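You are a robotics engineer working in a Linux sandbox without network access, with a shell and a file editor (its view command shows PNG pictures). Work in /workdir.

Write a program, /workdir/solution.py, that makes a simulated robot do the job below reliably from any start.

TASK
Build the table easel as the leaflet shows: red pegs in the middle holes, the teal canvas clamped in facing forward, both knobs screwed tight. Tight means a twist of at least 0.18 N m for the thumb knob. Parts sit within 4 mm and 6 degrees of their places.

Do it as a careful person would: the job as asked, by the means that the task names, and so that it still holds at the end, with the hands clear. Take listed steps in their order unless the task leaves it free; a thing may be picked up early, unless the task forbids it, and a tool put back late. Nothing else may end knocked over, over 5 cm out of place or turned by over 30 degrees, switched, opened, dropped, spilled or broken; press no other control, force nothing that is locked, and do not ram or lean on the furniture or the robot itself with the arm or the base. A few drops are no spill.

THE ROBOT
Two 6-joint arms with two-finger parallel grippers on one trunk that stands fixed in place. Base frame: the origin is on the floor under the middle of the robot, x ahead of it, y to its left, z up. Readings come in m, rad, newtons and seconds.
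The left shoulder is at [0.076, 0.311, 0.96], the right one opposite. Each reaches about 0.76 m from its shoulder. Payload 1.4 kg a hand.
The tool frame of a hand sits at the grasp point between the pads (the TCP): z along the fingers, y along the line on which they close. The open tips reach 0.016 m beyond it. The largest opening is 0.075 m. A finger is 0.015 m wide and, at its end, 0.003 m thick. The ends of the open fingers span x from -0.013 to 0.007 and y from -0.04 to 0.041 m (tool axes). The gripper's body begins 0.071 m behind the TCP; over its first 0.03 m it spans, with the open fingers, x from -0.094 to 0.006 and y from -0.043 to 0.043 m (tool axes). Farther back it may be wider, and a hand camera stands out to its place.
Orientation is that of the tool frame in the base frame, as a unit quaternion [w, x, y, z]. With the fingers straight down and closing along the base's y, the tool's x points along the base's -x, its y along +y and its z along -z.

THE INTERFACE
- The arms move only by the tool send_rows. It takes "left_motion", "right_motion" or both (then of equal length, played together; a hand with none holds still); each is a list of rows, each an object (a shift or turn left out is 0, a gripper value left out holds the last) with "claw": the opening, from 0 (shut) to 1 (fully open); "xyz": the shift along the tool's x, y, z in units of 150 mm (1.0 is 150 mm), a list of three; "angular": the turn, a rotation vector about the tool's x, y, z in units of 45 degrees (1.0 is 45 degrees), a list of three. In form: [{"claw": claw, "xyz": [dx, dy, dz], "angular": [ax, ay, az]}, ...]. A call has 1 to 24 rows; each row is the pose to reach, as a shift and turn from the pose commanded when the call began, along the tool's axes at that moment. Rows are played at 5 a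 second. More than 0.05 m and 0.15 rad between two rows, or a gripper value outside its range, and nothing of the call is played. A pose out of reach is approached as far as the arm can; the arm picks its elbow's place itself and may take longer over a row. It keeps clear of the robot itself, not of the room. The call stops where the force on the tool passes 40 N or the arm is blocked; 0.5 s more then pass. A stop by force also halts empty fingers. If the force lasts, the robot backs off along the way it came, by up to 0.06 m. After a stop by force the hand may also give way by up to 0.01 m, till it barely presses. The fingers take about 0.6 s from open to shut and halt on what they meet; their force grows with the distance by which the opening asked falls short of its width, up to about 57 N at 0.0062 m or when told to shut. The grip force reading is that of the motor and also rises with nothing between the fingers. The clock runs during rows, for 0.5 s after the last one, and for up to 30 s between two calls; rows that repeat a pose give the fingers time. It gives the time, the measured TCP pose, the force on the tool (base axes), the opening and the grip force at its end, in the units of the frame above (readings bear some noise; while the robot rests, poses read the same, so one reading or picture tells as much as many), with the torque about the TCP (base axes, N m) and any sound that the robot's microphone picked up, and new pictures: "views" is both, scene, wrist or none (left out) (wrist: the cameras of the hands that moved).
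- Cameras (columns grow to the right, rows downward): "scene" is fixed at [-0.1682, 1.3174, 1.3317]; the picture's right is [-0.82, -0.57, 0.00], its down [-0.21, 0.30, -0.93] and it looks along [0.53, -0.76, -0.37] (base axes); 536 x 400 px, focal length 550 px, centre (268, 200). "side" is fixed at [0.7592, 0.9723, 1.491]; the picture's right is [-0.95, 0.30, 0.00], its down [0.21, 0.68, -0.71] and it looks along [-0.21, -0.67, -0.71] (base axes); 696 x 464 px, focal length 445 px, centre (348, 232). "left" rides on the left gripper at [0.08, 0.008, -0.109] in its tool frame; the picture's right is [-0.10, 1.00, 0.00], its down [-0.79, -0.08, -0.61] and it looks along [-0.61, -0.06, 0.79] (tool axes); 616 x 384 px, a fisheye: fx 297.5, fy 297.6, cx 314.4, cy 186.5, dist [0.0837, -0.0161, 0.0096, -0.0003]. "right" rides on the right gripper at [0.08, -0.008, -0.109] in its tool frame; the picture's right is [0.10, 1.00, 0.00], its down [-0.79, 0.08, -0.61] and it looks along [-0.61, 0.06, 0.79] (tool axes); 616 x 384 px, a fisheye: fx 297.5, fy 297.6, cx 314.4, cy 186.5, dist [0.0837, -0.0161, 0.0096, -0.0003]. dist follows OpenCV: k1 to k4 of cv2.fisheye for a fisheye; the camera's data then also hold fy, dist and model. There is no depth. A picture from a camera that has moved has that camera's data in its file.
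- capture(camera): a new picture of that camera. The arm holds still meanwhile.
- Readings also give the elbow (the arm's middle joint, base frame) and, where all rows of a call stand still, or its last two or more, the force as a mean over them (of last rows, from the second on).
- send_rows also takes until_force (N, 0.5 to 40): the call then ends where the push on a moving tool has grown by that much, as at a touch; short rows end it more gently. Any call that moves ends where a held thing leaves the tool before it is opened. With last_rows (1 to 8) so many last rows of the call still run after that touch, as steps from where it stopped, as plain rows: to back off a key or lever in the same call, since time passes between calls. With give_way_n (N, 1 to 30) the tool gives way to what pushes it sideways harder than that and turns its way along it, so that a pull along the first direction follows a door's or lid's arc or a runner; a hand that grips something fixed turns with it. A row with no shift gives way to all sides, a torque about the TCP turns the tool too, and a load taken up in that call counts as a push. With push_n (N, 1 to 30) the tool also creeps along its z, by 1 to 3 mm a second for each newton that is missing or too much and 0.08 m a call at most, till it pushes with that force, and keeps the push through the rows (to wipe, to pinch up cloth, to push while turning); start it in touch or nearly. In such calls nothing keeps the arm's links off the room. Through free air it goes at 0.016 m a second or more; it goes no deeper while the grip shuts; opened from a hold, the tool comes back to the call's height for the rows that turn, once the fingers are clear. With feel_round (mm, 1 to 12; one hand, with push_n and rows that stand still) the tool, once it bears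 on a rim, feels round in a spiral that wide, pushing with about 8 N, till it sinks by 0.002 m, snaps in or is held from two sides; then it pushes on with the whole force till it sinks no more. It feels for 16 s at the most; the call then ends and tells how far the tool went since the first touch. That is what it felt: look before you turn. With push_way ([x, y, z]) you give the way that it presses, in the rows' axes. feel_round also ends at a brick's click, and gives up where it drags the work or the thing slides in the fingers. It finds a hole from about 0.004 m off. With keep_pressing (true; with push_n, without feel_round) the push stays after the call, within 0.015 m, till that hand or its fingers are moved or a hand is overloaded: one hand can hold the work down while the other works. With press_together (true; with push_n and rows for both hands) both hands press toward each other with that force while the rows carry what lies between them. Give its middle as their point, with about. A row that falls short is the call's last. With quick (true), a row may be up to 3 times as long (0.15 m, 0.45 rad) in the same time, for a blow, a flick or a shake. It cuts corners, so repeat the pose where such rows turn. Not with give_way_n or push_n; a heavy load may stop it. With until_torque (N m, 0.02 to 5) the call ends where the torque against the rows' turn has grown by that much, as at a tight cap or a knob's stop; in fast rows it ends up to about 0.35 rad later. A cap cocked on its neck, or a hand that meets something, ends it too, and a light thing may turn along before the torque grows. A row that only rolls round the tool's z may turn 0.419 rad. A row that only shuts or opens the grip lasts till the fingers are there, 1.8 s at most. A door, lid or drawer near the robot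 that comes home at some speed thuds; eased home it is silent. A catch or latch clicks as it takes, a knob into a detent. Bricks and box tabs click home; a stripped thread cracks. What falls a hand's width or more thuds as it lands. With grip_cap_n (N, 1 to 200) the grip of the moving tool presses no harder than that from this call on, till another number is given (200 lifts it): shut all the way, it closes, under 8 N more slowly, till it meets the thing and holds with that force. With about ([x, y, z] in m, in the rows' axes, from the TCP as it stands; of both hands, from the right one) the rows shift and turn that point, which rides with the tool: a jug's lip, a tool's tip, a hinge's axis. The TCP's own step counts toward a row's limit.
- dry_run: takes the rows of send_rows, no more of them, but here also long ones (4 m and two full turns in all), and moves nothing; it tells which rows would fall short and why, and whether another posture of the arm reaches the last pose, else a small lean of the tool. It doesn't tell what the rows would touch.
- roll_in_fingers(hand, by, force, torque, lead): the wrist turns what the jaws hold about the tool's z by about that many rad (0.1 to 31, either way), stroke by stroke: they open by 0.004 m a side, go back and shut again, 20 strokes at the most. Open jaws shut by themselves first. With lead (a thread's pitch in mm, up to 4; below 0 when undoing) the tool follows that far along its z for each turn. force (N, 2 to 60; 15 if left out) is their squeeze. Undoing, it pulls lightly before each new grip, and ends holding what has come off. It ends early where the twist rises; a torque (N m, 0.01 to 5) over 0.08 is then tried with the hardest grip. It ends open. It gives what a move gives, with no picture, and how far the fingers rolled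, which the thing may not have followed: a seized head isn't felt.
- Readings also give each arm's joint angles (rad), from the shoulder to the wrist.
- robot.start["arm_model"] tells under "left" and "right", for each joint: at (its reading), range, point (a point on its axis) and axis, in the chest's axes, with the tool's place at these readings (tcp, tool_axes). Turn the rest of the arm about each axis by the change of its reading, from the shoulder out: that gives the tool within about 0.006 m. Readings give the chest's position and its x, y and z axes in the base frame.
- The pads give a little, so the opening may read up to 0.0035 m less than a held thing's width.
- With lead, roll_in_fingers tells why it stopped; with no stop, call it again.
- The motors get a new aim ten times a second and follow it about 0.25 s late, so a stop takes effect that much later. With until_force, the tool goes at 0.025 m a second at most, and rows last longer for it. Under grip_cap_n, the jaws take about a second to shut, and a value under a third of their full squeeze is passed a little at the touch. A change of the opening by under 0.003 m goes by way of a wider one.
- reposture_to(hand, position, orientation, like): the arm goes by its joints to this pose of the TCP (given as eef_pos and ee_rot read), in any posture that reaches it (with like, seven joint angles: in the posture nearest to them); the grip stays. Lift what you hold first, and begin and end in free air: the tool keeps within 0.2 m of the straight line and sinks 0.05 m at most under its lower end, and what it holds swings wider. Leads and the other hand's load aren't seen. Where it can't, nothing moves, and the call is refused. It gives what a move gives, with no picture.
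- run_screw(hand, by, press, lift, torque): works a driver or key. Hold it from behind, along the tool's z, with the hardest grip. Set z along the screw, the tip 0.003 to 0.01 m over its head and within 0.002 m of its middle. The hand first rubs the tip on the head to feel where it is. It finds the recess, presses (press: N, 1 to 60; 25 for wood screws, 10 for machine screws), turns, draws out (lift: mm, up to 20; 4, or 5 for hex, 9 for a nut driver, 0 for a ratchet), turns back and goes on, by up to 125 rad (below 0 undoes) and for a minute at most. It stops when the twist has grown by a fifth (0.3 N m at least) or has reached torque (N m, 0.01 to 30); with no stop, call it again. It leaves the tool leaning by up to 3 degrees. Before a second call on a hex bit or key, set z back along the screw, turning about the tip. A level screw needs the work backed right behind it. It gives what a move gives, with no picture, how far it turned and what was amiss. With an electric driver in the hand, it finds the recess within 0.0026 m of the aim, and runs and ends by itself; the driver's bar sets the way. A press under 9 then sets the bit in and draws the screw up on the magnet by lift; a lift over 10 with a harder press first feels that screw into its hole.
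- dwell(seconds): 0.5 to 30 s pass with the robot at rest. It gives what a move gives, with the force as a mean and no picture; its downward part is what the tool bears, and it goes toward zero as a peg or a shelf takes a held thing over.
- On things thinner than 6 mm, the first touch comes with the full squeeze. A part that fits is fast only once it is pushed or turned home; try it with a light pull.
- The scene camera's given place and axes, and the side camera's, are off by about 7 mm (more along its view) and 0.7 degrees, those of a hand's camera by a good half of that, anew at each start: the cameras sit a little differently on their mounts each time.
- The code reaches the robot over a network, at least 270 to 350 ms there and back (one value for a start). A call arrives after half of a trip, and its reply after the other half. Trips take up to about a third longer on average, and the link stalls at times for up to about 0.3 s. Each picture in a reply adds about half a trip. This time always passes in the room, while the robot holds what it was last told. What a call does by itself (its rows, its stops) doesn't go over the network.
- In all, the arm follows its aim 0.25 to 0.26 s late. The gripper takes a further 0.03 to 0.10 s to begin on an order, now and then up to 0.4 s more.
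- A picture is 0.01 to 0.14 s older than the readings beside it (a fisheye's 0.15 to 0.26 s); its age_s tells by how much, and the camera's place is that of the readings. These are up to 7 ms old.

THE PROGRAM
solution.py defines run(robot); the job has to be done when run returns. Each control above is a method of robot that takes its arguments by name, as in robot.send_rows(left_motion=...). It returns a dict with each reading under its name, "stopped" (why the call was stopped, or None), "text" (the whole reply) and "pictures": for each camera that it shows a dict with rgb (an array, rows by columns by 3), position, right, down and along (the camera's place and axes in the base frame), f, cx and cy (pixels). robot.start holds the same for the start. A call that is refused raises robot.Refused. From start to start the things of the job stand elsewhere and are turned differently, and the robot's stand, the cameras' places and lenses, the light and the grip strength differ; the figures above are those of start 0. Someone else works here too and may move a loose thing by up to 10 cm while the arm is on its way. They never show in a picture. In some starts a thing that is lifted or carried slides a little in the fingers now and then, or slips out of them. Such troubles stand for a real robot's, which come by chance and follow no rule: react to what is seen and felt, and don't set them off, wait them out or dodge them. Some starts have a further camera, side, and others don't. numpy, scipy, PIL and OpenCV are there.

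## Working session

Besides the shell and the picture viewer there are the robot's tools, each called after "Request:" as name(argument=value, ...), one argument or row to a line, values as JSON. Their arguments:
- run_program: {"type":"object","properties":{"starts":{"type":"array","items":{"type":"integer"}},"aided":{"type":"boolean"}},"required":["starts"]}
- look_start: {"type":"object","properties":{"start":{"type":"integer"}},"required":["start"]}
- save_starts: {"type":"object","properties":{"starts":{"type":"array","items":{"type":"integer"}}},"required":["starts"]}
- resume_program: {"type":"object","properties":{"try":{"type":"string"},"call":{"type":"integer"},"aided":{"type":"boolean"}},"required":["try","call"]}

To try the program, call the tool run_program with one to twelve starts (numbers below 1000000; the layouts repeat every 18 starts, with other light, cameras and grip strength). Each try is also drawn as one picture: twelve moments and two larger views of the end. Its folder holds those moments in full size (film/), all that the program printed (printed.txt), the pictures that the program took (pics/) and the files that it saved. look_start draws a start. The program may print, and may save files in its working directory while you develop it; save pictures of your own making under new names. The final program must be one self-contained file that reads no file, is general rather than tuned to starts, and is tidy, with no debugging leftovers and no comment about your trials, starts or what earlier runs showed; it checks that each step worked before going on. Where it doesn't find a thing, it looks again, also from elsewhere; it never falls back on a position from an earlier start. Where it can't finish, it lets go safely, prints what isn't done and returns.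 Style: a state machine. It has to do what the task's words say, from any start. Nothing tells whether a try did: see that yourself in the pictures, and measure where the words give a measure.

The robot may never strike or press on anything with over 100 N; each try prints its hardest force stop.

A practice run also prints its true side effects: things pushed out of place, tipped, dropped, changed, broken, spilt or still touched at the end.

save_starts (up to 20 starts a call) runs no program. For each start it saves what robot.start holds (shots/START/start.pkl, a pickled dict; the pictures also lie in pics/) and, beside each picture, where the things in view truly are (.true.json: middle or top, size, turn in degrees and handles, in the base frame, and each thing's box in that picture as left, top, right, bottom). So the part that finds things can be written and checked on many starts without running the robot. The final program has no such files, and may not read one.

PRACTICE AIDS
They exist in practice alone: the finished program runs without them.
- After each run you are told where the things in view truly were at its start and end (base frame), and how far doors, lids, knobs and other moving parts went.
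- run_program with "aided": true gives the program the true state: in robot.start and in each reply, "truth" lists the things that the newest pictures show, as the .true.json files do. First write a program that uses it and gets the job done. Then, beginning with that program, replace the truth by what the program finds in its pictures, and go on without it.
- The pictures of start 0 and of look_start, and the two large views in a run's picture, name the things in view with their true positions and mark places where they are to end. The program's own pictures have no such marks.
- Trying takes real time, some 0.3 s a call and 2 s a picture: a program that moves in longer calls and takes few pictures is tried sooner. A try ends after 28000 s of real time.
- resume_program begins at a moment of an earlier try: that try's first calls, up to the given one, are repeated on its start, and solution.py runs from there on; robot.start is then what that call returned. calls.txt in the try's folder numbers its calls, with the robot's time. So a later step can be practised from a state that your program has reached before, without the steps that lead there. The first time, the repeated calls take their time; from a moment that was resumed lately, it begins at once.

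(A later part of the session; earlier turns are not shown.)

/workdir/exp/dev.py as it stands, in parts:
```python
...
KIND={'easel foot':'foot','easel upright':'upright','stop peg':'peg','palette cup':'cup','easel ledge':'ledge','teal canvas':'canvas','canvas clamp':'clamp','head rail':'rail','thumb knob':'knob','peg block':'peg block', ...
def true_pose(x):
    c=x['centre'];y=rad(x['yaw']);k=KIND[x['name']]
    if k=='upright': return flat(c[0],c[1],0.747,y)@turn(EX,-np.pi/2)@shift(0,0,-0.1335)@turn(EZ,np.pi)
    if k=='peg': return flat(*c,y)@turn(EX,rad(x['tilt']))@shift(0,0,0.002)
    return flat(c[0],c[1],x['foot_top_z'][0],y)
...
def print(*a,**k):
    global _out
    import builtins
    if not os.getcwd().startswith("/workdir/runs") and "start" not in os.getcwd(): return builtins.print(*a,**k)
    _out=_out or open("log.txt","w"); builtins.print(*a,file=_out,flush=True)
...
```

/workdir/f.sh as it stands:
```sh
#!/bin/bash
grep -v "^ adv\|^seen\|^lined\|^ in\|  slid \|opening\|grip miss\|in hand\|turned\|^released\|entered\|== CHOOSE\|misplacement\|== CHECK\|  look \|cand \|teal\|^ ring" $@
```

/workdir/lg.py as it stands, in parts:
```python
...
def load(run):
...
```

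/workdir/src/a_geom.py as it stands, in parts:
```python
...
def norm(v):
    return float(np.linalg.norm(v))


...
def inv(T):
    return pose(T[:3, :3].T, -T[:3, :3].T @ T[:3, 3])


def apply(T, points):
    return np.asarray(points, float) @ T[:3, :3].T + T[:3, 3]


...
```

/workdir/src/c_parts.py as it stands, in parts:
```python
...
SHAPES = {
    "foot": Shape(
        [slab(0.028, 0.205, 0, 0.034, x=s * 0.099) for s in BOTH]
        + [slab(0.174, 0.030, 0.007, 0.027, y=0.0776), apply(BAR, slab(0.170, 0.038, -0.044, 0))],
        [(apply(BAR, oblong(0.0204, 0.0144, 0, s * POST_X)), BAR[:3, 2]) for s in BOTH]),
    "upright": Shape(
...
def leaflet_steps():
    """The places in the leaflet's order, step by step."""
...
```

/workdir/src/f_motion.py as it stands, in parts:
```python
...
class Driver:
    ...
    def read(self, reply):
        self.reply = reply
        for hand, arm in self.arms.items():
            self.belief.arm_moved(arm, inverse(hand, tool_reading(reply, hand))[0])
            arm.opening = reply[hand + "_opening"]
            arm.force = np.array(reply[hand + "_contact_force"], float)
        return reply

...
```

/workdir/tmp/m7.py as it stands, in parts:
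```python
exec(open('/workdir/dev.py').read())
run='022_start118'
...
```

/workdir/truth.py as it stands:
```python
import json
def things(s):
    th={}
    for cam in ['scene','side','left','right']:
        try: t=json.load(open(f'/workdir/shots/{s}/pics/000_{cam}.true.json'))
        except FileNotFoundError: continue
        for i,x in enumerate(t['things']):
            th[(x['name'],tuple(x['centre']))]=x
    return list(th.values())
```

Request:
run_program(
  starts=[130,131,132,133,134,135,136,137,138,139,140,141],
  aided=true,
)

```text
start 130: the program ran to its end; ended at 817 s after 297 calls; force stops 0; side effects: none; picture: runs/023_start130/film.png
truly, at the start (base frame, m): easel foot middle [0.361, 0.294, 0.769], turned -89.0 degrees; easel upright middle [0.358, 0.444, 0.747], turned -92.0 degrees; stop peg middle [0.441, -0.023, 0.747], turned -157.0 degrees; palette cup middle [0.665, 0.0, 0.754], turned 77.0 degrees; easel upright middle [0.382, 0.509, 0.747], turned -95.0 degrees; stop peg middle [0.647, -0.088, 0.747], turned 105.0 degrees; palette cup middle [0.37, 0.019, 0.754], turned -110.0 degrees; easel ledge middle [0.416, 0.681, 0.75], turned -115.0 degrees; teal canvas middle [0.637, 0.159, 0.797], turned -91.0 degrees; canvas clamp middle [0.434, 0.114, 0.749], turned -9.0 degrees; head rail middle [0.266, -0.023, 0.746], turned 84.0 degrees; thumb knob middle [0.516, 0.029, 0.75], turned -47.0 degrees; thumb knob middle [0.366, -0.092, 0.75], turned -59.0 degrees; peg block middle [0.462, -0.125, 0.753], turned -90.0 degrees; canvas block middle [0.637, 0.159, 0.753], turned -91.0 degrees
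truly, at the end (base frame, m): easel foot middle [0.372, 0.249, 0.769], turned -98.0 degrees; easel upright middle [0.386, 0.298, 0.888], turned -98.0 degrees; stop peg middle [0.367, 0.3, 0.827], turned -126.0 degrees; palette cup middle [0.665, 0.0, 0.754], turned 77.0 degrees; easel upright middle [0.373, 0.198, 0.888], turned -98.0 degrees; stop peg middle [0.354, 0.201, 0.827], turned -112.0 degrees; palette cup middle [0.37, 0.019, 0.754], turned -110.0 degrees; easel ledge middle [0.416, 0.681, 0.75], turned -115.0 degrees; teal canvas middle [0.627, 0.16, 0.797], turned -97.0 degrees; canvas clamp middle [0.446, 0.529, 0.749], turned 65.0 degrees; head rail middle [0.266, -0.023, 0.746], turned 84.0 degrees; thumb knob middle [0.516, 0.029, 0.75], turned -47.0 degrees; thumb knob middle [0.366, -0.092, 0.75], turned -59.0 degrees
T36 upright Trouble: the jaws are empty: the upright has slipped out
T256 ledge Trouble: no hand can slide the easel that way
T256 ledge Trouble: no hand can slide the easel that way
T295 ledge Trouble: no hand can bring the ledge to its place
T295 ledge Trouble: no hand can slide the easel that way
T295 ledge Trouble: no hand can slide the easel that way
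T295 ledge Trouble: no hand can slide the easel that way
T295 ledge Trouble: no hand can slide the easel that way
T295 ledge Trouble: no hand can slide the easel that way
T295 ledge Trouble: no hand can slide the easel that way
end: t 817 done 4 of 12 cpu 346 rss 322

start 131: the program ran to its end; ended at 2471 s after 1004 calls; force stops 0; side effects: none; picture: runs/023_start131/film.png
truly, at the start (base frame, m): easel foot middle [0.511, 0.158, 0.769], turned -88.0 degrees; easel upright middle [0.474, 0.339, 0.747], turned -97.0 degrees; stop peg middle [0.534, -0.037, 0.747], turned 66.0 degrees; palette cup middle [0.429, -0.203, 0.754], turned 31.0 degrees; easel upright middle [0.47, 0.418, 0.747], turned -96.0 degrees; stop peg middle [0.62, -0.239, 0.747], turned 166.0 degrees; palette cup middle [0.614, -0.312, 0.754], turned -18.0 degrees; easel ledge middle [0.47, 0.512, 0.75], turned -7.0 degrees; teal canvas middle [0.664, -0.067, 0.797], turned -112.0 degrees; canvas clamp middle [0.416, -0.015, 0.749], turned -11.0 degrees; head rail middle [0.514, -0.116, 0.746], turned 175.0 degrees; thumb knob middle [0.391, -0.113, 0.75], turned -3.0 degrees; thumb knob middle [0.351, -0.165, 0.75], turned -51.0 degrees; peg block middle [0.562, -0.225, 0.753], turned -90.0 degrees; canvas block middle [0.664, -0.067, 0.753], turned -112.0 degrees
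truly, at the end (base frame, m): easel foot middle [0.449, 0.088, 0.769], turned -57.0 degrees; easel upright middle [0.427, 0.134, 0.888], turned -57.0 degrees; stop peg middle [0.466, 0.04, 0.827], turned 116.0 degrees; palette cup middle [0.377, 0.167, 0.85], turned 78.0 degrees; easel upright middle [0.482, 0.051, 0.888], turned -57.0 degrees; palette cup middle [0.493, -0.01, 0.849], turned 61.0 degrees; easel ledge middle [0.435, 0.079, 0.844], turned -57.0 degrees; teal canvas middle [0.443, 0.084, 0.899], turned -57.0 degrees; canvas clamp middle [0.458, 0.095, 0.951], turned -57.0 degrees; head rail middle [0.476, 0.106, 1.003], turned 124.0 degrees; thumb knob middle [0.505, 0.066, 1.019], turned 56.0 degrees; thumb knob middle [0.45, 0.149, 1.019], turned 27.0 degrees
T127 peg Trouble: the peg has been moved
T278 ledge Trouble: no hand can bring the ledge to its place
end: t 2470 done 12 of 12 cpu 367 rss 319

start 132: the program ran to its end; ended at 2004 s after 791 calls; force stops 0; side effects: none; picture: runs/023_start132/film.png
truly, at the start (base frame, m): easel foot middle [0.475, 0.273, 0.769], turned -80.0 degrees; easel upright middle [0.434, 0.465, 0.747], turned -90.0 degrees; stop peg middle [0.449, -0.073, 0.747], turned 104.0 degrees; palette cup middle [0.324, 0.083, 0.754], turned 100.0 degrees; easel upright middle [0.423, 0.523, 0.747], turned -88.0 degrees; stop peg middle [0.533, -0.186, 0.764], turned -121.0 degrees; palette cup middle [0.322, -0.014, 0.754], turned 160.0 degrees; easel ledge middle [0.447, 0.616, 0.75], turned -15.0 degrees; teal canvas middle [0.565, 0.032, 0.797], turned -90.0 degrees; canvas clamp middle [0.463, 0.028, 0.748], turned 82.0 degrees; head rail middle [0.307, 0.268, 0.746], turned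 -99.0 degrees; thumb knob middle [0.39, 0.023, 0.75], turned -82.0 degrees; thumb knob middle [0.696, 0.12, 0.75], turned -61.0 degrees; canvas block middle [0.565, 0.032, 0.753], turned -90.0 degrees; peg block middle [0.545, -0.166, 0.753], turned -121.0 degrees
truly, at the end (base frame, m): easel foot middle [0.467, 0.423, 0.769], turned 81.0 degrees; easel upright middle [0.452, 0.375, 0.888], turned 80.0 degrees; palette cup middle [0.5, 0.524, 0.85], turned -164.0 degrees; easel upright middle [0.468, 0.473, 0.888], turned 81.0 degrees; palette cup middle [0.467, 0.316, 0.85], turned -106.0 degrees; easel ledge middle [0.483, 0.42, 0.845], turned 81.0 degrees; teal canvas middle [0.474, 0.42, 0.899], turned 81.0 degrees; canvas clamp middle [0.455, 0.425, 0.951], turned 81.0 degrees; head rail middle [0.434, 0.428, 1.003], turned -99.0 degrees; thumb knob middle [0.424, 0.38, 1.019], turned 30.0 degrees; thumb knob middle [0.44, 0.477, 1.019], turned 32.0 degrees
T36 upright Trouble: the jaws are empty: the upright has slipped out
T90 upright Trouble: the jaws are empty: the upright has slipped out
end: t 2004 done 12 of 12 cpu 267 rss 326

start 133: the program ran to its end; ended at 2915 s after 1151 calls; force stops 0; side effects: none; picture: runs/023_start133/film.png
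truly, at the start (base frame, m): easel foot middle [0.551, 0.231, 0.769], turned -88.0 degrees; easel upright middle [0.518, 0.41, 0.747], turned -93.0 degrees; stop peg middle [0.49, -0.225, 0.747], turned 61.0 degrees; palette cup middle [0.632, 0.017, 0.754], turned 143.0 degrees; easel upright middle [0.541, 0.466, 0.747], turned -91.0 degrees; stop peg middle [0.717, -0.195, 0.747], turned 2.0 degrees; palette cup middle [0.584, -0.274, 0.754], turned 101.0 degrees; easel ledge middle [0.521, 0.542, 0.75], turned -5.0 degrees; teal canvas middle [0.767, 0.116, 0.797], turned -102.0 degrees; canvas clamp middle [0.457, 0.032, 0.748], turned 2.0 degrees; head rail middle [0.506, -0.066, 0.746], turned -172.0 degrees; thumb knob middle [0.396, 0.117, 0.75], turned -61.0 degrees; thumb knob middle [0.462, -0.133, 0.75], turned 55.0 degrees
truly, at the end (base frame, m): easel foot middle [0.499, 0.167, 0.769], turned 121.0 degrees; easel upright middle [0.468, 0.206, 0.888], turned 121.0 degrees; stop peg middle [0.535, 0.13, 0.827], turned -85.0 degrees; palette cup middle [0.459, 0.266, 0.85], turned 30.0 degrees; easel upright middle [0.519, 0.121, 0.888], turned 121.0 degrees; stop peg middle [0.484, 0.216, 0.827], turned 127.0 degrees; palette cup middle [0.569, 0.086, 0.85], turned -167.0 degrees; easel ledge middle [0.514, 0.176, 0.845], turned 121.0 degrees; teal canvas middle [0.505, 0.171, 0.899], turned 121.0 degrees; canvas clamp middle [0.489, 0.161, 0.951], turned 121.0 degrees; head rail middle [0.472, 0.15, 1.003], turned 121.0 degrees; thumb knob middle [0.444, 0.191, 1.019], turned -76.0 degrees; thumb knob middle [0.495, 0.106, 1.019], turned 40.0 degrees
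T500 clamp Unsuited: no hand can get at the clamp to push it home
T510 clamp Trouble: the clamp is not where it was
T527 canvas Unsuited: no hand can get at the canvas to push it home
T532 canvas Unsuited: no hand can get at the canvas to push it home
T536 canvas Unsuited: no hand can get at the canvas to push it home
T540 canvas Unsuited: no hand can get at the canvas to push it home
end: t 2915 done 12 of 12 cpu 363 rss 327

start 134: the program ran to its end; ended at 2420 s after 957 calls; force stops 0; side effects: none; picture: runs/023_start134/film.png
truly, at the start (base frame, m): easel foot middle [0.422, 0.328, 0.769], turned -110.0 degrees; easel upright middle [0.415, 0.509, 0.747], turned -88.0 degrees; stop peg middle [0.659, 0.172, 0.747], turned -33.0 degrees; palette cup middle [0.694, -0.017, 0.754], turned -8.0 degrees; easel upright middle [0.444, 0.556, 0.747], turned -90.0 degrees; stop peg middle [0.581, -0.083, 0.747], turned -116.0 degrees; palette cup middle [0.38, -0.064, 0.754], turned 149.0 degrees; easel ledge middle [0.414, 0.677, 0.75], turned -151.0 degrees; teal canvas middle [0.565, 0.082, 0.797], turned -90.0 degrees; canvas clamp middle [0.401, 0.103, 0.748], turned -173.0 degrees; head rail middle [0.436, 0.022, 0.746], turned 18.0 degrees; thumb knob middle [0.294, 0.124, 0.75], turned 40.0 degrees; thumb knob middle [0.317, -0.033, 0.75], turned -81.0 degrees; peg block middle [0.512, -0.075, 0.753], turned -90.0 degrees; canvas block middle [0.565, 0.082, 0.753], turned -90.0 degrees
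truly, at the end (base frame, m): easel foot middle [0.404, 0.453, 0.769], turned 95.0 degrees; easel upright middle [0.401, 0.403, 0.888], turned 95.0 degrees; stop peg middle [0.412, 0.504, 0.827], turned 96.0 degrees; palette cup middle [0.412, 0.561, 0.85], turned -80.0 degrees; easel upright middle [0.392, 0.502, 0.888], turned 95.0 degrees; palette cup middle [0.43, 0.35, 0.85], turned -115.0 degrees; easel ledge middle [0.421, 0.455, 0.845], turned 95.0 degrees; teal canvas middle [0.41, 0.455, 0.899], turned 95.0 degrees; canvas clamp middle [0.392, 0.452, 0.951], turned 95.0 degrees; head rail middle [0.37, 0.451, 1.003], turned 95.0 degrees; thumb knob middle [0.363, 0.5, 1.019], turned -176.0 degrees; thumb knob middle [0.372, 0.401, 1.019], turned 61.0 degrees
T48 upright Trouble: the upright stays 8 mm beside its way in
T342 ledge Trouble: the jaws are empty: the ledge has slipped out
T360 ledge Trouble: the fingers stop 25 mm from their place on the ledge
end: t 2419 done 12 of 12 cpu 317 rss 340

start 135: the program ran to its end; ended at 2549 s after 1086 calls; force stops 0; side effects: none; picture: runs/023_start135/film.png
truly, at the start (base frame, m): easel foot middle [0.531, 0.166, 0.769], turned -81.0 degrees; easel upright middle [0.543, 0.355, 0.747], turned -88.0 degrees; stop peg middle [0.507, -0.145, 0.747], turned 89.0 degrees; palette cup middle [0.424, -0.167, 0.754], turned -118.0 degrees; easel upright middle [0.554, 0.438, 0.747], turned -91.0 degrees; stop peg middle [0.501, -0.277, 0.747], turned -90.0 degrees; palette cup middle [0.725, -0.262, 0.754], turned 57.0 degrees; easel ledge middle [0.541, 0.555, 0.75], turned 15.0 degrees; teal canvas middle [0.636, -0.075, 0.797], turned -96.0 degrees; canvas clamp middle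 [0.474, -0.047, 0.749], turned -5.0 degrees; head rail middle [0.461, -0.106, 0.746], turned 0.0 degrees; thumb knob middle [0.563, -0.288, 0.75], turned -9.0 degrees; thumb knob middle [0.725, 0.026, 0.75], turned -164.0 degrees; canvas block middle [0.636, -0.075, 0.753], turned -96.0 degrees
truly, at the end (base frame, m): easel foot middle [0.532, 0.188, 0.769], turned 36.0 degrees; easel upright middle [0.488, 0.165, 0.888], turned 36.0 degrees; stop peg middle [0.58, 0.207, 0.827], turned 35.0 degrees; palette cup middle [0.456, 0.113, 0.85], turned 6.0 degrees; easel upright middle [0.568, 0.222, 0.888], turned 36.0 degrees; stop peg middle [0.499, 0.148, 0.827], turned 40.0 degrees; palette cup middle [0.63, 0.235, 0.85], turned -41.0 degrees; easel ledge middle [0.542, 0.174, 0.845], turned 35.0 degrees; teal canvas middle [0.536, 0.183, 0.899], turned 35.0 degrees; canvas clamp middle [0.525, 0.197, 0.951], turned 36.0 degrees; head rail middle [0.513, 0.215, 1.003], turned 36.0 degrees; thumb knob middle [0.552, 0.245, 1.019], turned 113.0 degrees; thumb knob middle [0.471, 0.187, 1.019], turned -66.0 degrees
T311 ledge Trouble: the ledge stays 22 mm beside its way in
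T312 ledge Trouble: the ledge cannot go into its place as it is held
T420 clamp Trouble: the jaws are empty: the clamp has slipped out
end: t 2549 done 12 of 12 cpu 288 rss 323

start 136: the program ran to its end; ended at 2244 s after 908 calls; force stops 0; side effects: none; picture: runs/023_start136/film.png
truly, at the start (base frame, m): easel foot middle [0.529, 0.32, 0.769], turned -100.0 degrees; easel upright middle [0.477, 0.499, 0.747], turned -87.0 degrees; stop peg middle [0.491, -0.034, 0.747], turned -61.0 degrees; palette cup middle [0.685, 0.135, 0.754], turned 105.0 degrees; easel upright middle [0.468, 0.579, 0.747], turned -86.0 degrees; stop peg middle [0.369, -0.067, 0.747], turned -52.0 degrees; palette cup middle [0.529, 0.096, 0.754], turned -116.0 degrees; easel ledge middle [0.457, 0.699, 0.75], turned -158.0 degrees; teal canvas middle [0.615, 0.082, 0.797], turned -90.0 degrees; canvas clamp middle [0.387, 0.09, 0.748], turned -179.0 degrees; head rail middle [0.759, -0.102, 0.746], turned -154.0 degrees; thumb knob middle [0.694, 0.031, 0.75], turned -59.0 degrees; thumb knob middle [0.438, -0.044, 0.75], turned -27.0 degrees; canvas block middle [0.615, 0.082, 0.753], turned -90.0 degrees
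truly, at the end (base frame, m): easel foot middle [0.407, 0.019, 0.769], turned -90.0 degrees; easel upright middle [0.414, 0.069, 0.888], turned -90.0 degrees; stop peg middle [0.395, -0.031, 0.827], turned 89.0 degrees; palette cup middle [0.389, 0.124, 0.85], turned 75.0 degrees; easel upright middle [0.415, -0.03, 0.888], turned -90.0 degrees; stop peg middle [0.394, 0.069, 0.827], turned -80.0 degrees; palette cup middle [0.391, -0.087, 0.849], turned -58.0 degrees; easel ledge middle [0.39, 0.019, 0.845], turned -90.0 degrees; teal canvas middle [0.401, 0.02, 0.899], turned -90.0 degrees; canvas clamp middle [0.42, 0.019, 0.951], turned -90.0 degrees; head rail middle [0.44, 0.02, 1.003], turned -91.0 degrees; thumb knob middle [0.444, -0.03, 1.018], turned 55.0 degrees; thumb knob middle [0.443, 0.069, 1.018], turned 99.0 degrees
T149 peg Trouble: the peg has been moved
T866 cup Trouble: no clear way for the right arm
end: t 2244 done 12 of 12 cpu 290 rss 317

start 137: the program ran to its end; ended at 2272 s after 757 calls; force stops 0; side effects: none; picture: runs/023_start137/film.png
truly, at the start (base frame, m): easel foot middle [0.522, 0.256, 0.769], turned -174.0 degrees; easel upright middle [0.479, 0.406, 0.747], turned -91.0 degrees; stop peg middle [0.539, -0.129, 0.764], turned 15.0 degrees; palette cup middle [0.389, -0.198, 0.754], turned -30.0 degrees; easel upright middle [0.477, 0.463, 0.747], turned -93.0 degrees; palette cup middle [0.7, -0.174, 0.754], turned 164.0 degrees; easel ledge middle [0.489, 0.573, 0.75], turned 158.0 degrees; teal canvas middle [0.622, 0.014, 0.797], turned -90.0 degrees; canvas clamp middle [0.506, 0.028, 0.748], turned 112.0 degrees; head rail middle [0.718, -0.05, 0.746], turned -80.0 degrees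; thumb knob middle [0.387, 0.048, 0.75], turned 88.0 degrees; thumb knob middle [0.393, -0.071, 0.75], turned 109.0 degrees; peg block middle [0.561, -0.149, 0.753], turned -85.0 degrees; canvas block middle [0.622, 0.014, 0.753], turned -90.0 degrees
truly, at the end (base frame, m): easel foot middle [0.465, 0.22, 0.769], turned 103.0 degrees; easel upright middle [0.468, 0.17, 0.888], turned 103.0 degrees; palette cup middle [0.389, -0.198, 0.754], turned -30.0 degrees; easel upright middle [0.446, 0.267, 0.888], turned 103.0 degrees; stop peg middle [0.465, 0.272, 0.827], turned 100.0 degrees; palette cup middle [0.7, -0.174, 0.754], turned 164.0 degrees; easel ledge middle [0.481, 0.224, 0.845], turned 103.0 degrees; teal canvas middle [0.472, 0.221, 0.899], turned 103.0 degrees; canvas clamp middle [0.452, 0.218, 0.951], turned 103.0 degrees; head rail middle [0.731, -0.106, 0.746], turned 165.0 degrees; thumb knob middle [0.387, 0.048, 0.75], turned 88.0 degrees; thumb knob middle [0.393, -0.071, 0.75], turned 109.0 degrees
T28 upright Trouble: the upright has been moved
T188 upright Trouble: the rail is not where it was
T240 upright Trouble: the upright has been moved
T512 canvas Trouble: the canvas does not sit in the fingers as it did
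T522 canvas Trouble: the canvas does not sit in the fingers as it did
T534 canvas Trouble: the canvas does not sit in the fingers as it did
T546 canvas Trouble: the canvas does not sit in the fingers as it did
T669 rail Trouble: no hand can bring the rail to its place
T681 rail Trouble: no hand can bring the rail to its place
T696 rail Trouble: no hand can bring the rail to its place
T710 rail Trouble: no hand can bring the rail to its place
T725 rail Trouble: no hand can bring the rail to its place
T742 rail Trouble: no hand can bring the rail to its place
end: t 2272 done 7 of 12 cpu 827 rss 324

start 138: the program ran to its end; ended at 2650 s after 1077 calls; force stops 0; side effects: none; picture: runs/023_start138/film.png
truly, at the start (base frame, m): easel foot middle [0.534, 0.143, 0.769], turned -98.0 degrees; easel upright middle [0.494, 0.308, 0.747], turned -88.0 degrees; stop peg middle [0.563, -0.04, 0.747], turned 54.0 degrees; palette cup middle [0.458, -0.353, 0.754], turned -38.0 degrees; easel upright middle [0.486, 0.378, 0.747], turned -92.0 degrees; stop peg middle [0.643, -0.294, 0.747], turned -109.0 degrees; palette cup middle [0.517, -0.157, 0.754], turned 43.0 degrees; easel ledge middle [0.502, 0.472, 0.75], turned -16.0 degrees; teal canvas middle [0.737, -0.062, 0.797], turned -102.0 degrees; canvas clamp middle [0.358, 0.094, 0.748], turned -101.0 degrees; head rail middle [0.403, -0.085, 0.746], turned -26.0 degrees; thumb knob middle [0.511, -0.016, 0.75], turned -10.0 degrees; thumb knob middle [0.674, -0.195, 0.75], turned 108.0 degrees; peg block middle [0.562, -0.275, 0.753], turned -90.0 degrees
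truly, at the end (base frame, m): easel foot middle [0.446, 0.139, 0.769], turned -121.0 degrees; easel upright middle [0.478, 0.179, 0.888], turned -122.0 degrees; stop peg middle [0.41, 0.103, 0.827], turned -115.0 degrees; palette cup middle [0.379, 0.058, 0.851], turned 21.0 degrees; easel upright middle [0.427, 0.093, 0.888], turned -122.0 degrees; stop peg middle [0.453, 0.194, 0.827], turned -121.0 degrees; palette cup middle [0.488, 0.24, 0.846], turned 26.0 degrees; easel ledge middle [0.432, 0.148, 0.844], turned -121.0 degrees; teal canvas middle [0.441, 0.144, 0.898], turned -121.0 degrees; canvas clamp middle [0.456, 0.134, 0.95], turned -121.0 degrees; head rail middle [0.475, 0.123, 1.003], turned 59.0 degrees; thumb knob middle [0.502, 0.164, 1.019], turned -35.0 degrees; thumb knob middle [0.451, 0.079, 1.019], turned -140.0 degrees
T192 peg Trouble: the peg has been moved
T223 ledge Trouble: no hand can bring the ledge to its place
T356 canvas Trouble: the canvas block is not where it was
T371 canvas Trouble: the canvas block is not where it was
T398 canvas Trouble: the canvas block is not where it was
end: t 2650 done 12 of 12 cpu 455 rss 327

start 139: the program ran to its end; ended at 3199 s after 1192 calls; force stops 0; side effects: none; picture: runs/023_start139/film.png
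truly, at the start (base frame, m): easel foot middle [0.505, 0.132, 0.769], turned -75.0 degrees; easel upright middle [0.481, 0.308, 0.747], turned -93.0 degrees; stop peg middle [0.53, -0.17, 0.747], turned 43.0 degrees; palette cup middle [0.487, -0.319, 0.754], turned 166.0 degrees; easel upright middle [0.509, 0.367, 0.747], turned -89.0 degrees; stop peg middle [0.735, -0.366, 0.747], turned 160.0 degrees; palette cup middle [0.418, -0.241, 0.754], turned 67.0 degrees; easel ledge middle [0.501, 0.47, 0.75], turned -161.0 degrees; teal canvas middle [0.615, -0.118, 0.797], turned -90.0 degrees; canvas clamp middle [0.704, -0.035, 0.748], turned 106.0 degrees; head rail middle [0.49, -0.067, 0.746], turned -29.0 degrees; thumb knob middle [0.691, -0.179, 0.75], turned -40.0 degrees; thumb knob middle [0.346, -0.146, 0.75], turned 30.0 degrees; peg block middle [0.562, -0.275, 0.753], turned -90.0 degrees; canvas block middle [0.615, -0.118, 0.753], turned -90.0 degrees
truly, at the end (base frame, m): easel foot middle [0.517, 0.255, 0.769], turned 109.0 degrees; easel upright middle [0.493, 0.3, 0.888], turned 109.0 degrees; stop peg middle [0.544, 0.212, 0.827], turned 117.0 degrees; palette cup middle [0.567, 0.16, 0.85], turned -132.0 degrees; easel upright middle [0.526, 0.206, 0.888], turned 109.0 degrees; stop peg middle [0.513, 0.306, 0.827], turned 80.0 degrees; palette cup middle [0.498, 0.36, 0.85], turned 106.0 degrees; easel ledge middle [0.533, 0.261, 0.845], turned 109.0 degrees; teal canvas middle [0.523, 0.257, 0.899], turned 109.0 degrees; canvas clamp middle [0.505, 0.251, 0.951], turned 110.0 degrees; head rail middle [0.485, 0.245, 1.003], turned -71.0 degrees; thumb knob middle [0.466, 0.29, 1.018], turned 91.0 degrees; thumb knob middle [0.499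, 0.196, 1.018], turned 124.0 degrees
T426 ledge Trouble: no hand can bring the ledge to its place
T449 ledge Stopped: the arm fell short of its way
T557 canvas Trouble: the canvas does not sit in the fingers as it did
T559 canvas Trouble: the canvas cannot go into its place as it is held
T560 canvas Trouble: the canvas cannot go into its place as it is held
T560 canvas Trouble: the canvas cannot go into its place as it is held
T612 canvas Trouble: the canvas does not sit in the fingers as it did
T647 clamp Trouble: the fingers stop 11 mm from their place on the clamp
T669 clamp Trouble: no hand can bring the clamp to its place
end: t 3199 done 12 of 12 cpu 728 rss 309

start 140: the program ran to its end; ended at 2796 s after 1142 calls; force stops 5, the hardest at 40 N; side effects: none; picture: runs/023_start140/film.png
truly, at the start (base frame, m): easel foot middle [0.538, 0.236, 0.769], turned -178.0 degrees; easel upright middle [0.531, 0.405, 0.747], turned -84.0 degrees; stop peg middle [0.474, -0.128, 0.764], turned -94.0 degrees; palette cup middle [0.396, -0.179, 0.754], turned 16.0 degrees; easel upright middle [0.544, 0.456, 0.747], turned -90.0 degrees; stop peg middle [0.641, -0.199, 0.747], turned 112.0 degrees; palette cup middle [0.615, -0.077, 0.754], turned -168.0 degrees; easel ledge middle [0.538, 0.558, 0.75], turned 165.0 degrees; teal canvas middle [0.756, 0.113, 0.797], turned -103.0 degrees; canvas clamp middle [0.45, 0.059, 0.749], turned 29.0 degrees; head rail middle [0.492, -0.043, 0.746], turned 0.0 degrees; thumb knob middle [0.416, -0.12, 0.75], turned -162.0 degrees; thumb knob middle [0.602, -0.011, 0.75], turned -7.0 degrees; peg block middle [0.472, -0.152, 0.753], turned -94.0 degrees
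truly, at the end (base frame, m): easel foot middle [0.453, 0.144, 0.769], turned -91.0 degrees; easel upright middle [0.46, 0.094, 0.888], turned -91.0 degrees; stop peg middle [0.442, 0.193, 0.827], turned 82.0 degrees; palette cup middle [0.438, 0.249, 0.85], turned 32.0 degrees; easel upright middle [0.461, 0.193, 0.888], turned -90.0 degrees; stop peg middle [0.439, 0.094, 0.827], turned -98.0 degrees; palette cup middle [0.434, 0.037, 0.85], turned -135.0 degrees; easel ledge middle [0.436, 0.144, 0.845], turned -91.0 degrees; teal canvas middle [0.447, 0.146, 0.899], turned -91.0 degrees; canvas clamp middle [0.466, 0.144, 0.951], turned -91.0 degrees; head rail middle [0.487, 0.144, 1.003], turned 89.0 degrees; thumb knob middle [0.489, 0.094, 1.019], turned -7.0 degrees; thumb knob middle [0.49, 0.193, 1.019], turned 113.0 degrees
T115 upright Stopped: stopped in row 3 (left hand): the force on the tool passed its limit at 40 N (the readings are from after the stop)
T116 upright Trouble: the upright cannot go into its place as it is held
T370 canvas Trouble: the canvas block is not where it was
T570 knob Stopped: stopped in row 3 (left hand): the force on the tool passed its limit at 40 N (the readings are from after the stop)
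T572 knob Stopped: stopped in row 6 (left hand): the force on the tool passed its limit at 40 N (the readings are from after the stop)
T598 knob Stopped: stopped in row 9 (left hand): the force on the tool passed its limit at 40 N (the readings are from after the stop)
T600 knob Stopped: stopped in row 9 (left hand): the force on the tool passed its limit at 40 N (the readings are from after the stop)
T889 canvas Unsuited: no hand can get at the canvas to push it home
T893 canvas Unsuited: no hand can get at the canvas to push it home
T897 canvas Unsuited: no hand can get at the canvas to push it home
end: t 2796 done 12 of 12 cpu 382 rss 332

start 141: the program ran to its end; ended at 2592 s after 1097 calls; force stops 0; side effects: none; picture: runs/023_start141/film.png
truly, at the start (base frame, m): easel foot middle [0.511, 0.217, 0.769], turned -5.0 degrees; easel upright middle [0.522, 0.377, 0.747], turned -86.0 degrees; stop peg middle [0.595, -0.18, 0.764], turned -157.0 degrees; palette cup middle [0.434, -0.211, 0.754], turned 21.0 degrees; easel upright middle [0.554, 0.456, 0.747], turned -93.0 degrees; stop peg middle [0.633, -0.081, 0.747], turned 174.0 degrees; palette cup middle [0.477, -0.13, 0.754], turned 64.0 degrees; easel ledge middle [0.571, 0.562, 0.75], turned 17.0 degrees; teal canvas middle [0.712, 0.084, 0.797], turned -113.0 degrees; canvas clamp middle [0.541, 0.022, 0.748], turned 20.0 degrees; head rail middle [0.508, -0.062, 0.746], turned 3.0 degrees; thumb knob middle [0.403, -0.05, 0.75], turned -176.0 degrees; thumb knob middle [0.676, -0.061, 0.75], turned 25.0 degrees; peg block middle [0.608, -0.216, 0.753], turned -103.0 degrees
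truly, at the end (base frame, m): easel foot middle [0.501, 0.148, 0.769], turned 118.0 degrees; easel upright middle [0.518, 0.101, 0.888], turned 118.0 degrees; stop peg middle [0.488, 0.197, 0.827], turned 124.0 degrees; palette cup middle [0.566, 0.063, 0.85], turned 97.0 degrees; easel upright middle [0.471, 0.188, 0.888], turned 118.0 degrees; palette cup middle [0.466, 0.251, 0.85], turned -2.0 degrees; easel ledge middle [0.516, 0.156, 0.845], turned 118.0 degrees; teal canvas middle [0.506, 0.154, 0.899], turned 118.0 degrees; canvas clamp middle [0.49, 0.142, 0.951], turned 118.0 degrees; head rail middle [0.472, 0.133, 1.003], turned -62.0 degrees; thumb knob middle [0.493, 0.088, 1.019], turned 165.0 degrees; thumb knob middle [0.447, 0.175, 1.019], turned 19.0 degrees
T26 upright Trouble: no hand can bring the upright to its place
T113 upright Trouble: the jaws are empty: the upright has slipped out
T348 canvas Trouble: the canvas block is not where it was
T351 canvas Stopped: the arm fell short of its way
T367 canvas Trouble: the canvas block is not where it was
T623 knob Trouble: the fingers stop 7 mm from their place on the knob
end: t 2592 done 12 of 12 cpu 365 rss 330
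```

```bash
cd /workdir; export OMP_NUM_THREADS=1 OPENBLAS_NUM_THREADS=1; ls runs/023_start131; cat > tmp/fin.py <<'E'
# true final offsets of all parts, from the last truth of each
exec(open('/workdir/dev.py').read())
PL=sum(leaflet_steps(),[])
for run in sorted(glob.glob(sys.argv[1])):
    last={}; F=None; blocks={}
    for name,kw,r in load(run):
        if name=='note' or not isinstance(r,dict): continue
        for x in r.get('truth',[]):
            if KIND[x['name']]=='foot': F=x
        for x in r.get('truth',[]):
            k=KIND[x['name']]
            if 'block' in k: blocks.setdefault(k,[x,x])[1]=x
            if F and k in ('upright','peg','ledge','canvas','clamp','rail','knob','cup') and any(KIND[y['name']]=='foot' for y in r['truth']):
                T=true_pose(F); c=apply(inv(T),x['centre'])
                P=min((p for p in PL if p.kind==k),key=lambda p:norm(apply(p.local,SHAPES[k].middle)-c)); d=(apply(inv(P.local),c)-SHAPES[k].middle)*1e3
                if norm(d)<25: last[PL.index(P)]=(k,d,x['tilt'])
    print(run[-3:],' '.join('%s(%.0f,%.0f,%.0f;%d)'%(k[:3],*d,t) for _,(k,d,t) in sorted(last.items())))
    print('     ',[(k,round(norm(np.array(a['centre'])-b['centre'])*1e3),b['yaw']-a['yaw']) for k,(a,b) in blocks.items()])
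E
PYTHONPATH=$PYTHONPATH:/workdir python3 tmp/fin.py 'runs/023_*'
```

```text
calls.txt
film
film.png
log.pkl
log.txt
pics
printed.txt
solution.py
130 upr(-0,0,-0;13) upr(0,1,-0;13) peg(0,-0,1;82) peg(0,-0,-0;81)
      [('peg block', 0, 0.0), ('canvas block', 10, -6.0)]
131 upr(-1,-0,-0;12) upr(-1,1,-0;12) peg(0,-1,3;83) peg(-0,-0,0;83) led(-0,0,-2;7) can(0,0,-1;13) cla(-1,1,-2;13) rai(-0,1,-1;12) kno(-1,-0,-1;12) kno(-1,1,-0;12) cup(1,-1,-0;7) cup(0,1,-1;7)
      [('peg block', 0, 0.0), ('canvas block', 0, 0.0)]
132 upr(0,1,-0;12) upr(-0,0,-0;12) peg(0,-1,1;83) peg(-1,-0,-0;83) led(-0,1,-1;8) can(-2,0,-1;14) cla(0,1,-2;14) rai(-0,2,-0;12) kno(1,1,-0;12) kno(-1,1,-0;12) cup(0,0,0;8) cup(-1,0,0;8)
      [('canvas block', 1, 0.0), ('peg block', 5, -4.0)]
133 upr(0,-0,-0;12) upr(-1,-0,-0;12) peg(-0,-0,0;83) peg(-0,-1,1;83) led(-0,-1,-1;8) can(0,0,-1;12) cla(0,1,-2;12) rai(-1,1,-1;12) kno(-0,0,-0;12) kno(-1,0,-0;12) cup(1,-1,-0;8) cup(-1,0,0;8)
      [('peg block', 0, 0.0), ('canvas block', 32, -21.0)]
134 upr(0,1,-0;12) upr(-0,1,-0;12) peg(1,-1,2;83) peg(0,-1,1;83) led(1,-0,-1;8) can(1,1,-1;13) cla(0,1,-2;13) rai(1,3,-0;12) kno(1,2,-0;12) kno(0,2,-0;12) cup(1,-0,0;8) cup(1,-1,-0;8)
      [('peg block', 0, 0.0), ('canvas block', 1, 0.0)]
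135 upr(1,1,-0;12) upr(-1,-0,-0;12) peg(-0,-1,1;83) peg(0,-1,1;83) led(-0,-0,-1;7) can(0,1,-1;13) cla(-0,1,-2;13) rai(0,2,-0;12) kno(0,1,-0;12) kno(-0,-0,-1;12) cup(0,1,0;7) cup(1,-3,-1;7)
      [('canvas block', 3, 3.0), ('peg block', 0, 0.0)]
136 upr(0,0,-0;13) upr(-1,1,-0;13) peg(-0,-1,1;83) peg(-0,-0,1;83) led(-0,-0,-1;7) can(-1,1,-1;13) cla(0,2,-1;13) rai(-1,2,-0;13) kno(0,2,-1;13) kno(-1,3,-1;13) cup(1,-1,-0;7) cup(-0,1,-1;7)
      [('canvas block', 2, 0.0), ('peg block', 0, 0.0)]
137 upr(1,2,-0;13) upr(0,1,-0;13) peg(0,-0,-0;83) peg(1,-0,0;83) led(0,0,-1;8) can(-1,0,-1;14) cla(1,2,-1;14)
      [('peg block', 2, -1.0), ('canvas block', 10, 9.0)]
138 upr(-1,0,-0;12) upr(-1,1,-0;12) peg(-1,-3,11;90) peg(-1,-1,1;83) led(-1,0,-2;12) can(-2,1,-2;12) cla(-1,1,-3;12) rai(-1,2,-0;12) kno(-0,1,-0;12) kno(-1,1,-0;12) cup(-2,2,-4;12) cup(-2,1,1;12)
      [('peg block', 0, 0.0), ('canvas block', 16, -14.0)]
139 upr(1,1,-0;13) upr(0,1,-0;13) peg(1,-0,0;82) peg(-0,-1,1;82) led(0,-0,-1;9) can(-0,1,-1;13) cla(0,2,-2;13) rai(1,2,-0;13) kno(0,2,-1;13) kno(-0,3,-1;13) cup(-0,0,0;9) cup(-1,1,0;9)
      [('peg block', 0, 0.0), ('canvas block', 2, 0.0)]
140 upr(1,1,-0;12) upr(-0,1,-0;12) peg(1,-0,0;82) peg(0,-1,2;83) led(0,-0,-1;8) can(-2,1,-1;12) cla(-0,2,-1;12) rai(-1,3,-0;12) kno(0,2,-0;12) kno(-1,2,0;12) cup(1,-0,0;8) cup(1,-0,-0;8)
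      [('peg block', 4, 2.0), ('canvas block', 24, -14.0)]
141 upr(1,0,-0;12) upr(-1,1,-0;12) peg(0,-0,1;83) peg(-1,-0,0;83) led(0,-0,-1;7) can(3,0,-1;13) cla(-0,2,-2;13) rai(0,2,-1;12) kno(1,1,-0;12) kno(-1,1,-0;12) cup(0,-1,-0;7) cup(1,-1,-0;7)
      [('peg block', 3, -2.0), ('canvas block', 7, -4.0)]
```

```bash
cd /workdir; ./f.sh runs/023_start130/log.txt | sed -n '/SWEEP ledge/,$p' | cut -c1-170 | awk '!/   way/ || (++n%1==0)' | head -150
```

```text
== SWEEP ledge 4 call 256 t 633 cpu 142
  far []
== FETCH ledge 4 call 256 t 633 cpu 142
  fetch ledge -1.00 False
== ARRANGE ledge 4 call 256 t 633 cpu 142
   way 9 [ 381.0  266.5] -169 0 []
   way 9 [ 411.0  296.5] -159 2 []
Trouble while trying to slide the easel to where the hands can work on it: no hand can slide the easel that way
   at arrange:3515
== RECOVER ledge 4 call 256 t 633 cpu 160
== FETCH ledge 4 call 256 t 633 cpu 160
  fetch ledge -1.00 False
== ARRANGE ledge 4 call 256 t 633 cpu 160
   way 9 [ 381.0  266.5] -169 0 []
   way 8 [ 366.0  311.5] -159 0 []
   way 7 [ 366.0  356.5] -149 0 []
   way 9 [ 336.0  266.5] -169 0 []
   way 6 [ 366.0  311.5] -139 2 []
Trouble while trying to slide the easel to where the hands can work on it: no hand can slide the easel that way
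   at arrange:3515
== RECOVER ledge 4 call 256 t 633 cpu 178
== FETCH ledge 4 call 256 t 633 cpu 178
  fetch ledge -1.00 False
== ARRANGE ledge 4 call 256 t 633 cpu 178
   way 9 [ 381.0  266.5] -169 0 []
   way 8 [ 366.0  311.5] -159 0 []
   way 7 [ 366.0  356.5] -149 0 []
   way 9 [ 336.0  266.5] -169 0 []
   way 9 [ 351.0  266.5] -149 0 []
   way 9 [ 366.0  401.5] -149 0 []
   way 8 [ 351.0  251.5] -119 2 ['clamp']
== CLEAR ledge 4 call 256 t 633 cpu 195
  clear clamp [ 451.9  531.6  740.0]
== FETCH ledge 4 call 275 t 716 cpu 205
  fetch ledge -1.00 False
== ARRANGE ledge 4 call 275 t 716 cpu 205
   way 7 [ 351.5  206.7] -119 2 []
  slide right 55 4 of 7
  easel at [   5.0   15.4    0.0    0.0    0.0   -5.6]
== FETCH ledge 4 call 295 t 778 cpu 226
  fetch ledge 0.84 False
Trouble while trying to pick up the next part: no hand can bring the ledge to its place
   at unblock:3422 < fetch:3401
== RECOVER ledge 4 call 295 t 778 cpu 227
== FETCH ledge 4 call 295 t 778 cpu 227
  fetch ledge 0.84 False
== ARRANGE ledge 4 call 295 t 778 cpu 227
   way 8 [ 426.2  169.9] -172 2 []
Trouble while trying to slide the easel to where the hands can work on it: no hand can slide the easel that way
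   at arrange:3515
== RECOVER ledge 4 call 295 t 778 cpu 244
== FETCH ledge 4 call 295 t 778 cpu 245
  fetch ledge 0.84 False
== ARRANGE ledge 4 call 295 t 778 cpu 245
   way 9 [ 381.2  169.9] 178 0 []
   way 8 [ 426.2  214.9] -172 2 []
Trouble while trying to slide the easel to where the hands can work on it: no hand can slide the easel that way
   at arrange:3515
== RECOVER ledge 4 call 295 t 778 cpu 266
== FETCH ledge 4 call 295 t 778 cpu 266
  fetch ledge 0.84 False
== ARRANGE ledge 4 call 295 t 778 cpu 267
   way 9 [ 381.2  169.9] 178 0 []
   way 8 [ 381.2  214.9] -172 0 []
   way 9 [ 336.2  184.9] 178 0 []
   way 7 [ 426.2  259.9] -162 2 []
Trouble while trying to slide the easel to where the hands can work on it: no hand can slide the easel that way
   at arrange:3515
== RECOVER ledge 4 call 295 t 778 cpu 288
== FETCH ledge 4 call 295 t 778 cpu 288
  fetch ledge 0.84 False
== ARRANGE ledge 4 call 295 t 778 cpu 288
   way 9 [ 381.2  169.9] 178 0 []
   way 8 [ 381.2  214.9] -172 0 []
   way 9 [ 336.2  184.9] 178 0 []
   way 7 [ 381.2  259.9] -162 0 []
   way 8 [ 336.2  229.9] -172 0 []
   way 7 [ 366.2  304.9] -162 0 []
   way 8 [ 336.2  274.9] -172 0 []
   way 11 [ 471.2  199.9] 178 2 []
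Trouble while trying to slide the easel to where the hands can work on it: no hand can slide the easel that way
   at arrange:3515
== RECOVER ledge 4 call 295 t 778 cpu 306
== FETCH ledge 4 call 295 t 778 cpu 306
  fetch ledge 0.84 False
== ARRANGE ledge 4 call 295 t 778 cpu 306
   way 9 [ 381.2  169.9] 178 0 []
   way 8 [ 381.2  214.9] -172 0 []
   way 9 [ 336.2  184.9] 178 0 []
   way 7 [ 381.2  259.9] -162 0 []
   way 8 [ 336.2  229.9] -172 0 []
   way 7 [ 366.2  304.9] -162 0 []
   way 8 [ 336.2  274.9] -172 0 []
   way 9 [ 411.2  259.9] 178 2 []
Trouble while trying to slide the easel to where the hands can work on it: no hand can slide the easel that way
   at arrange:3515
== RECOVER ledge 4 call 295 t 778 cpu 327
== FETCH ledge 4 call 295 t 778 cpu 327
  fetch ledge 0.84 False
== ARRANGE ledge 4 call 295 t 778 cpu 327
   way 9 [ 381.2  169.9] 178 0 []
   way 8 [ 381.2  214.9] -172 0 []
   way 9 [ 336.2  184.9] 178 0 []
   way 7 [ 381.2  259.9] -162 0 []
   way 8 [ 336.2  229.9] -172 0 []
   way 7 [ 366.2  304.9] -162 0 []
   way 8 [ 336.2  274.9] -172 0 []
   way 10 [ 471.2  154.9] 178 2 []
Trouble while trying to slide the easel to where the hands can work on it: no hand can slide the easel that way
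   at arrange:3515
== LEAVE ledge 4 call 295 t 778 cpu 346
Not done: ledge, canvas, clamp, rail, knob, knob, cup, cup
end: t 817 done 4 of 12 cpu 346 rss 322
```

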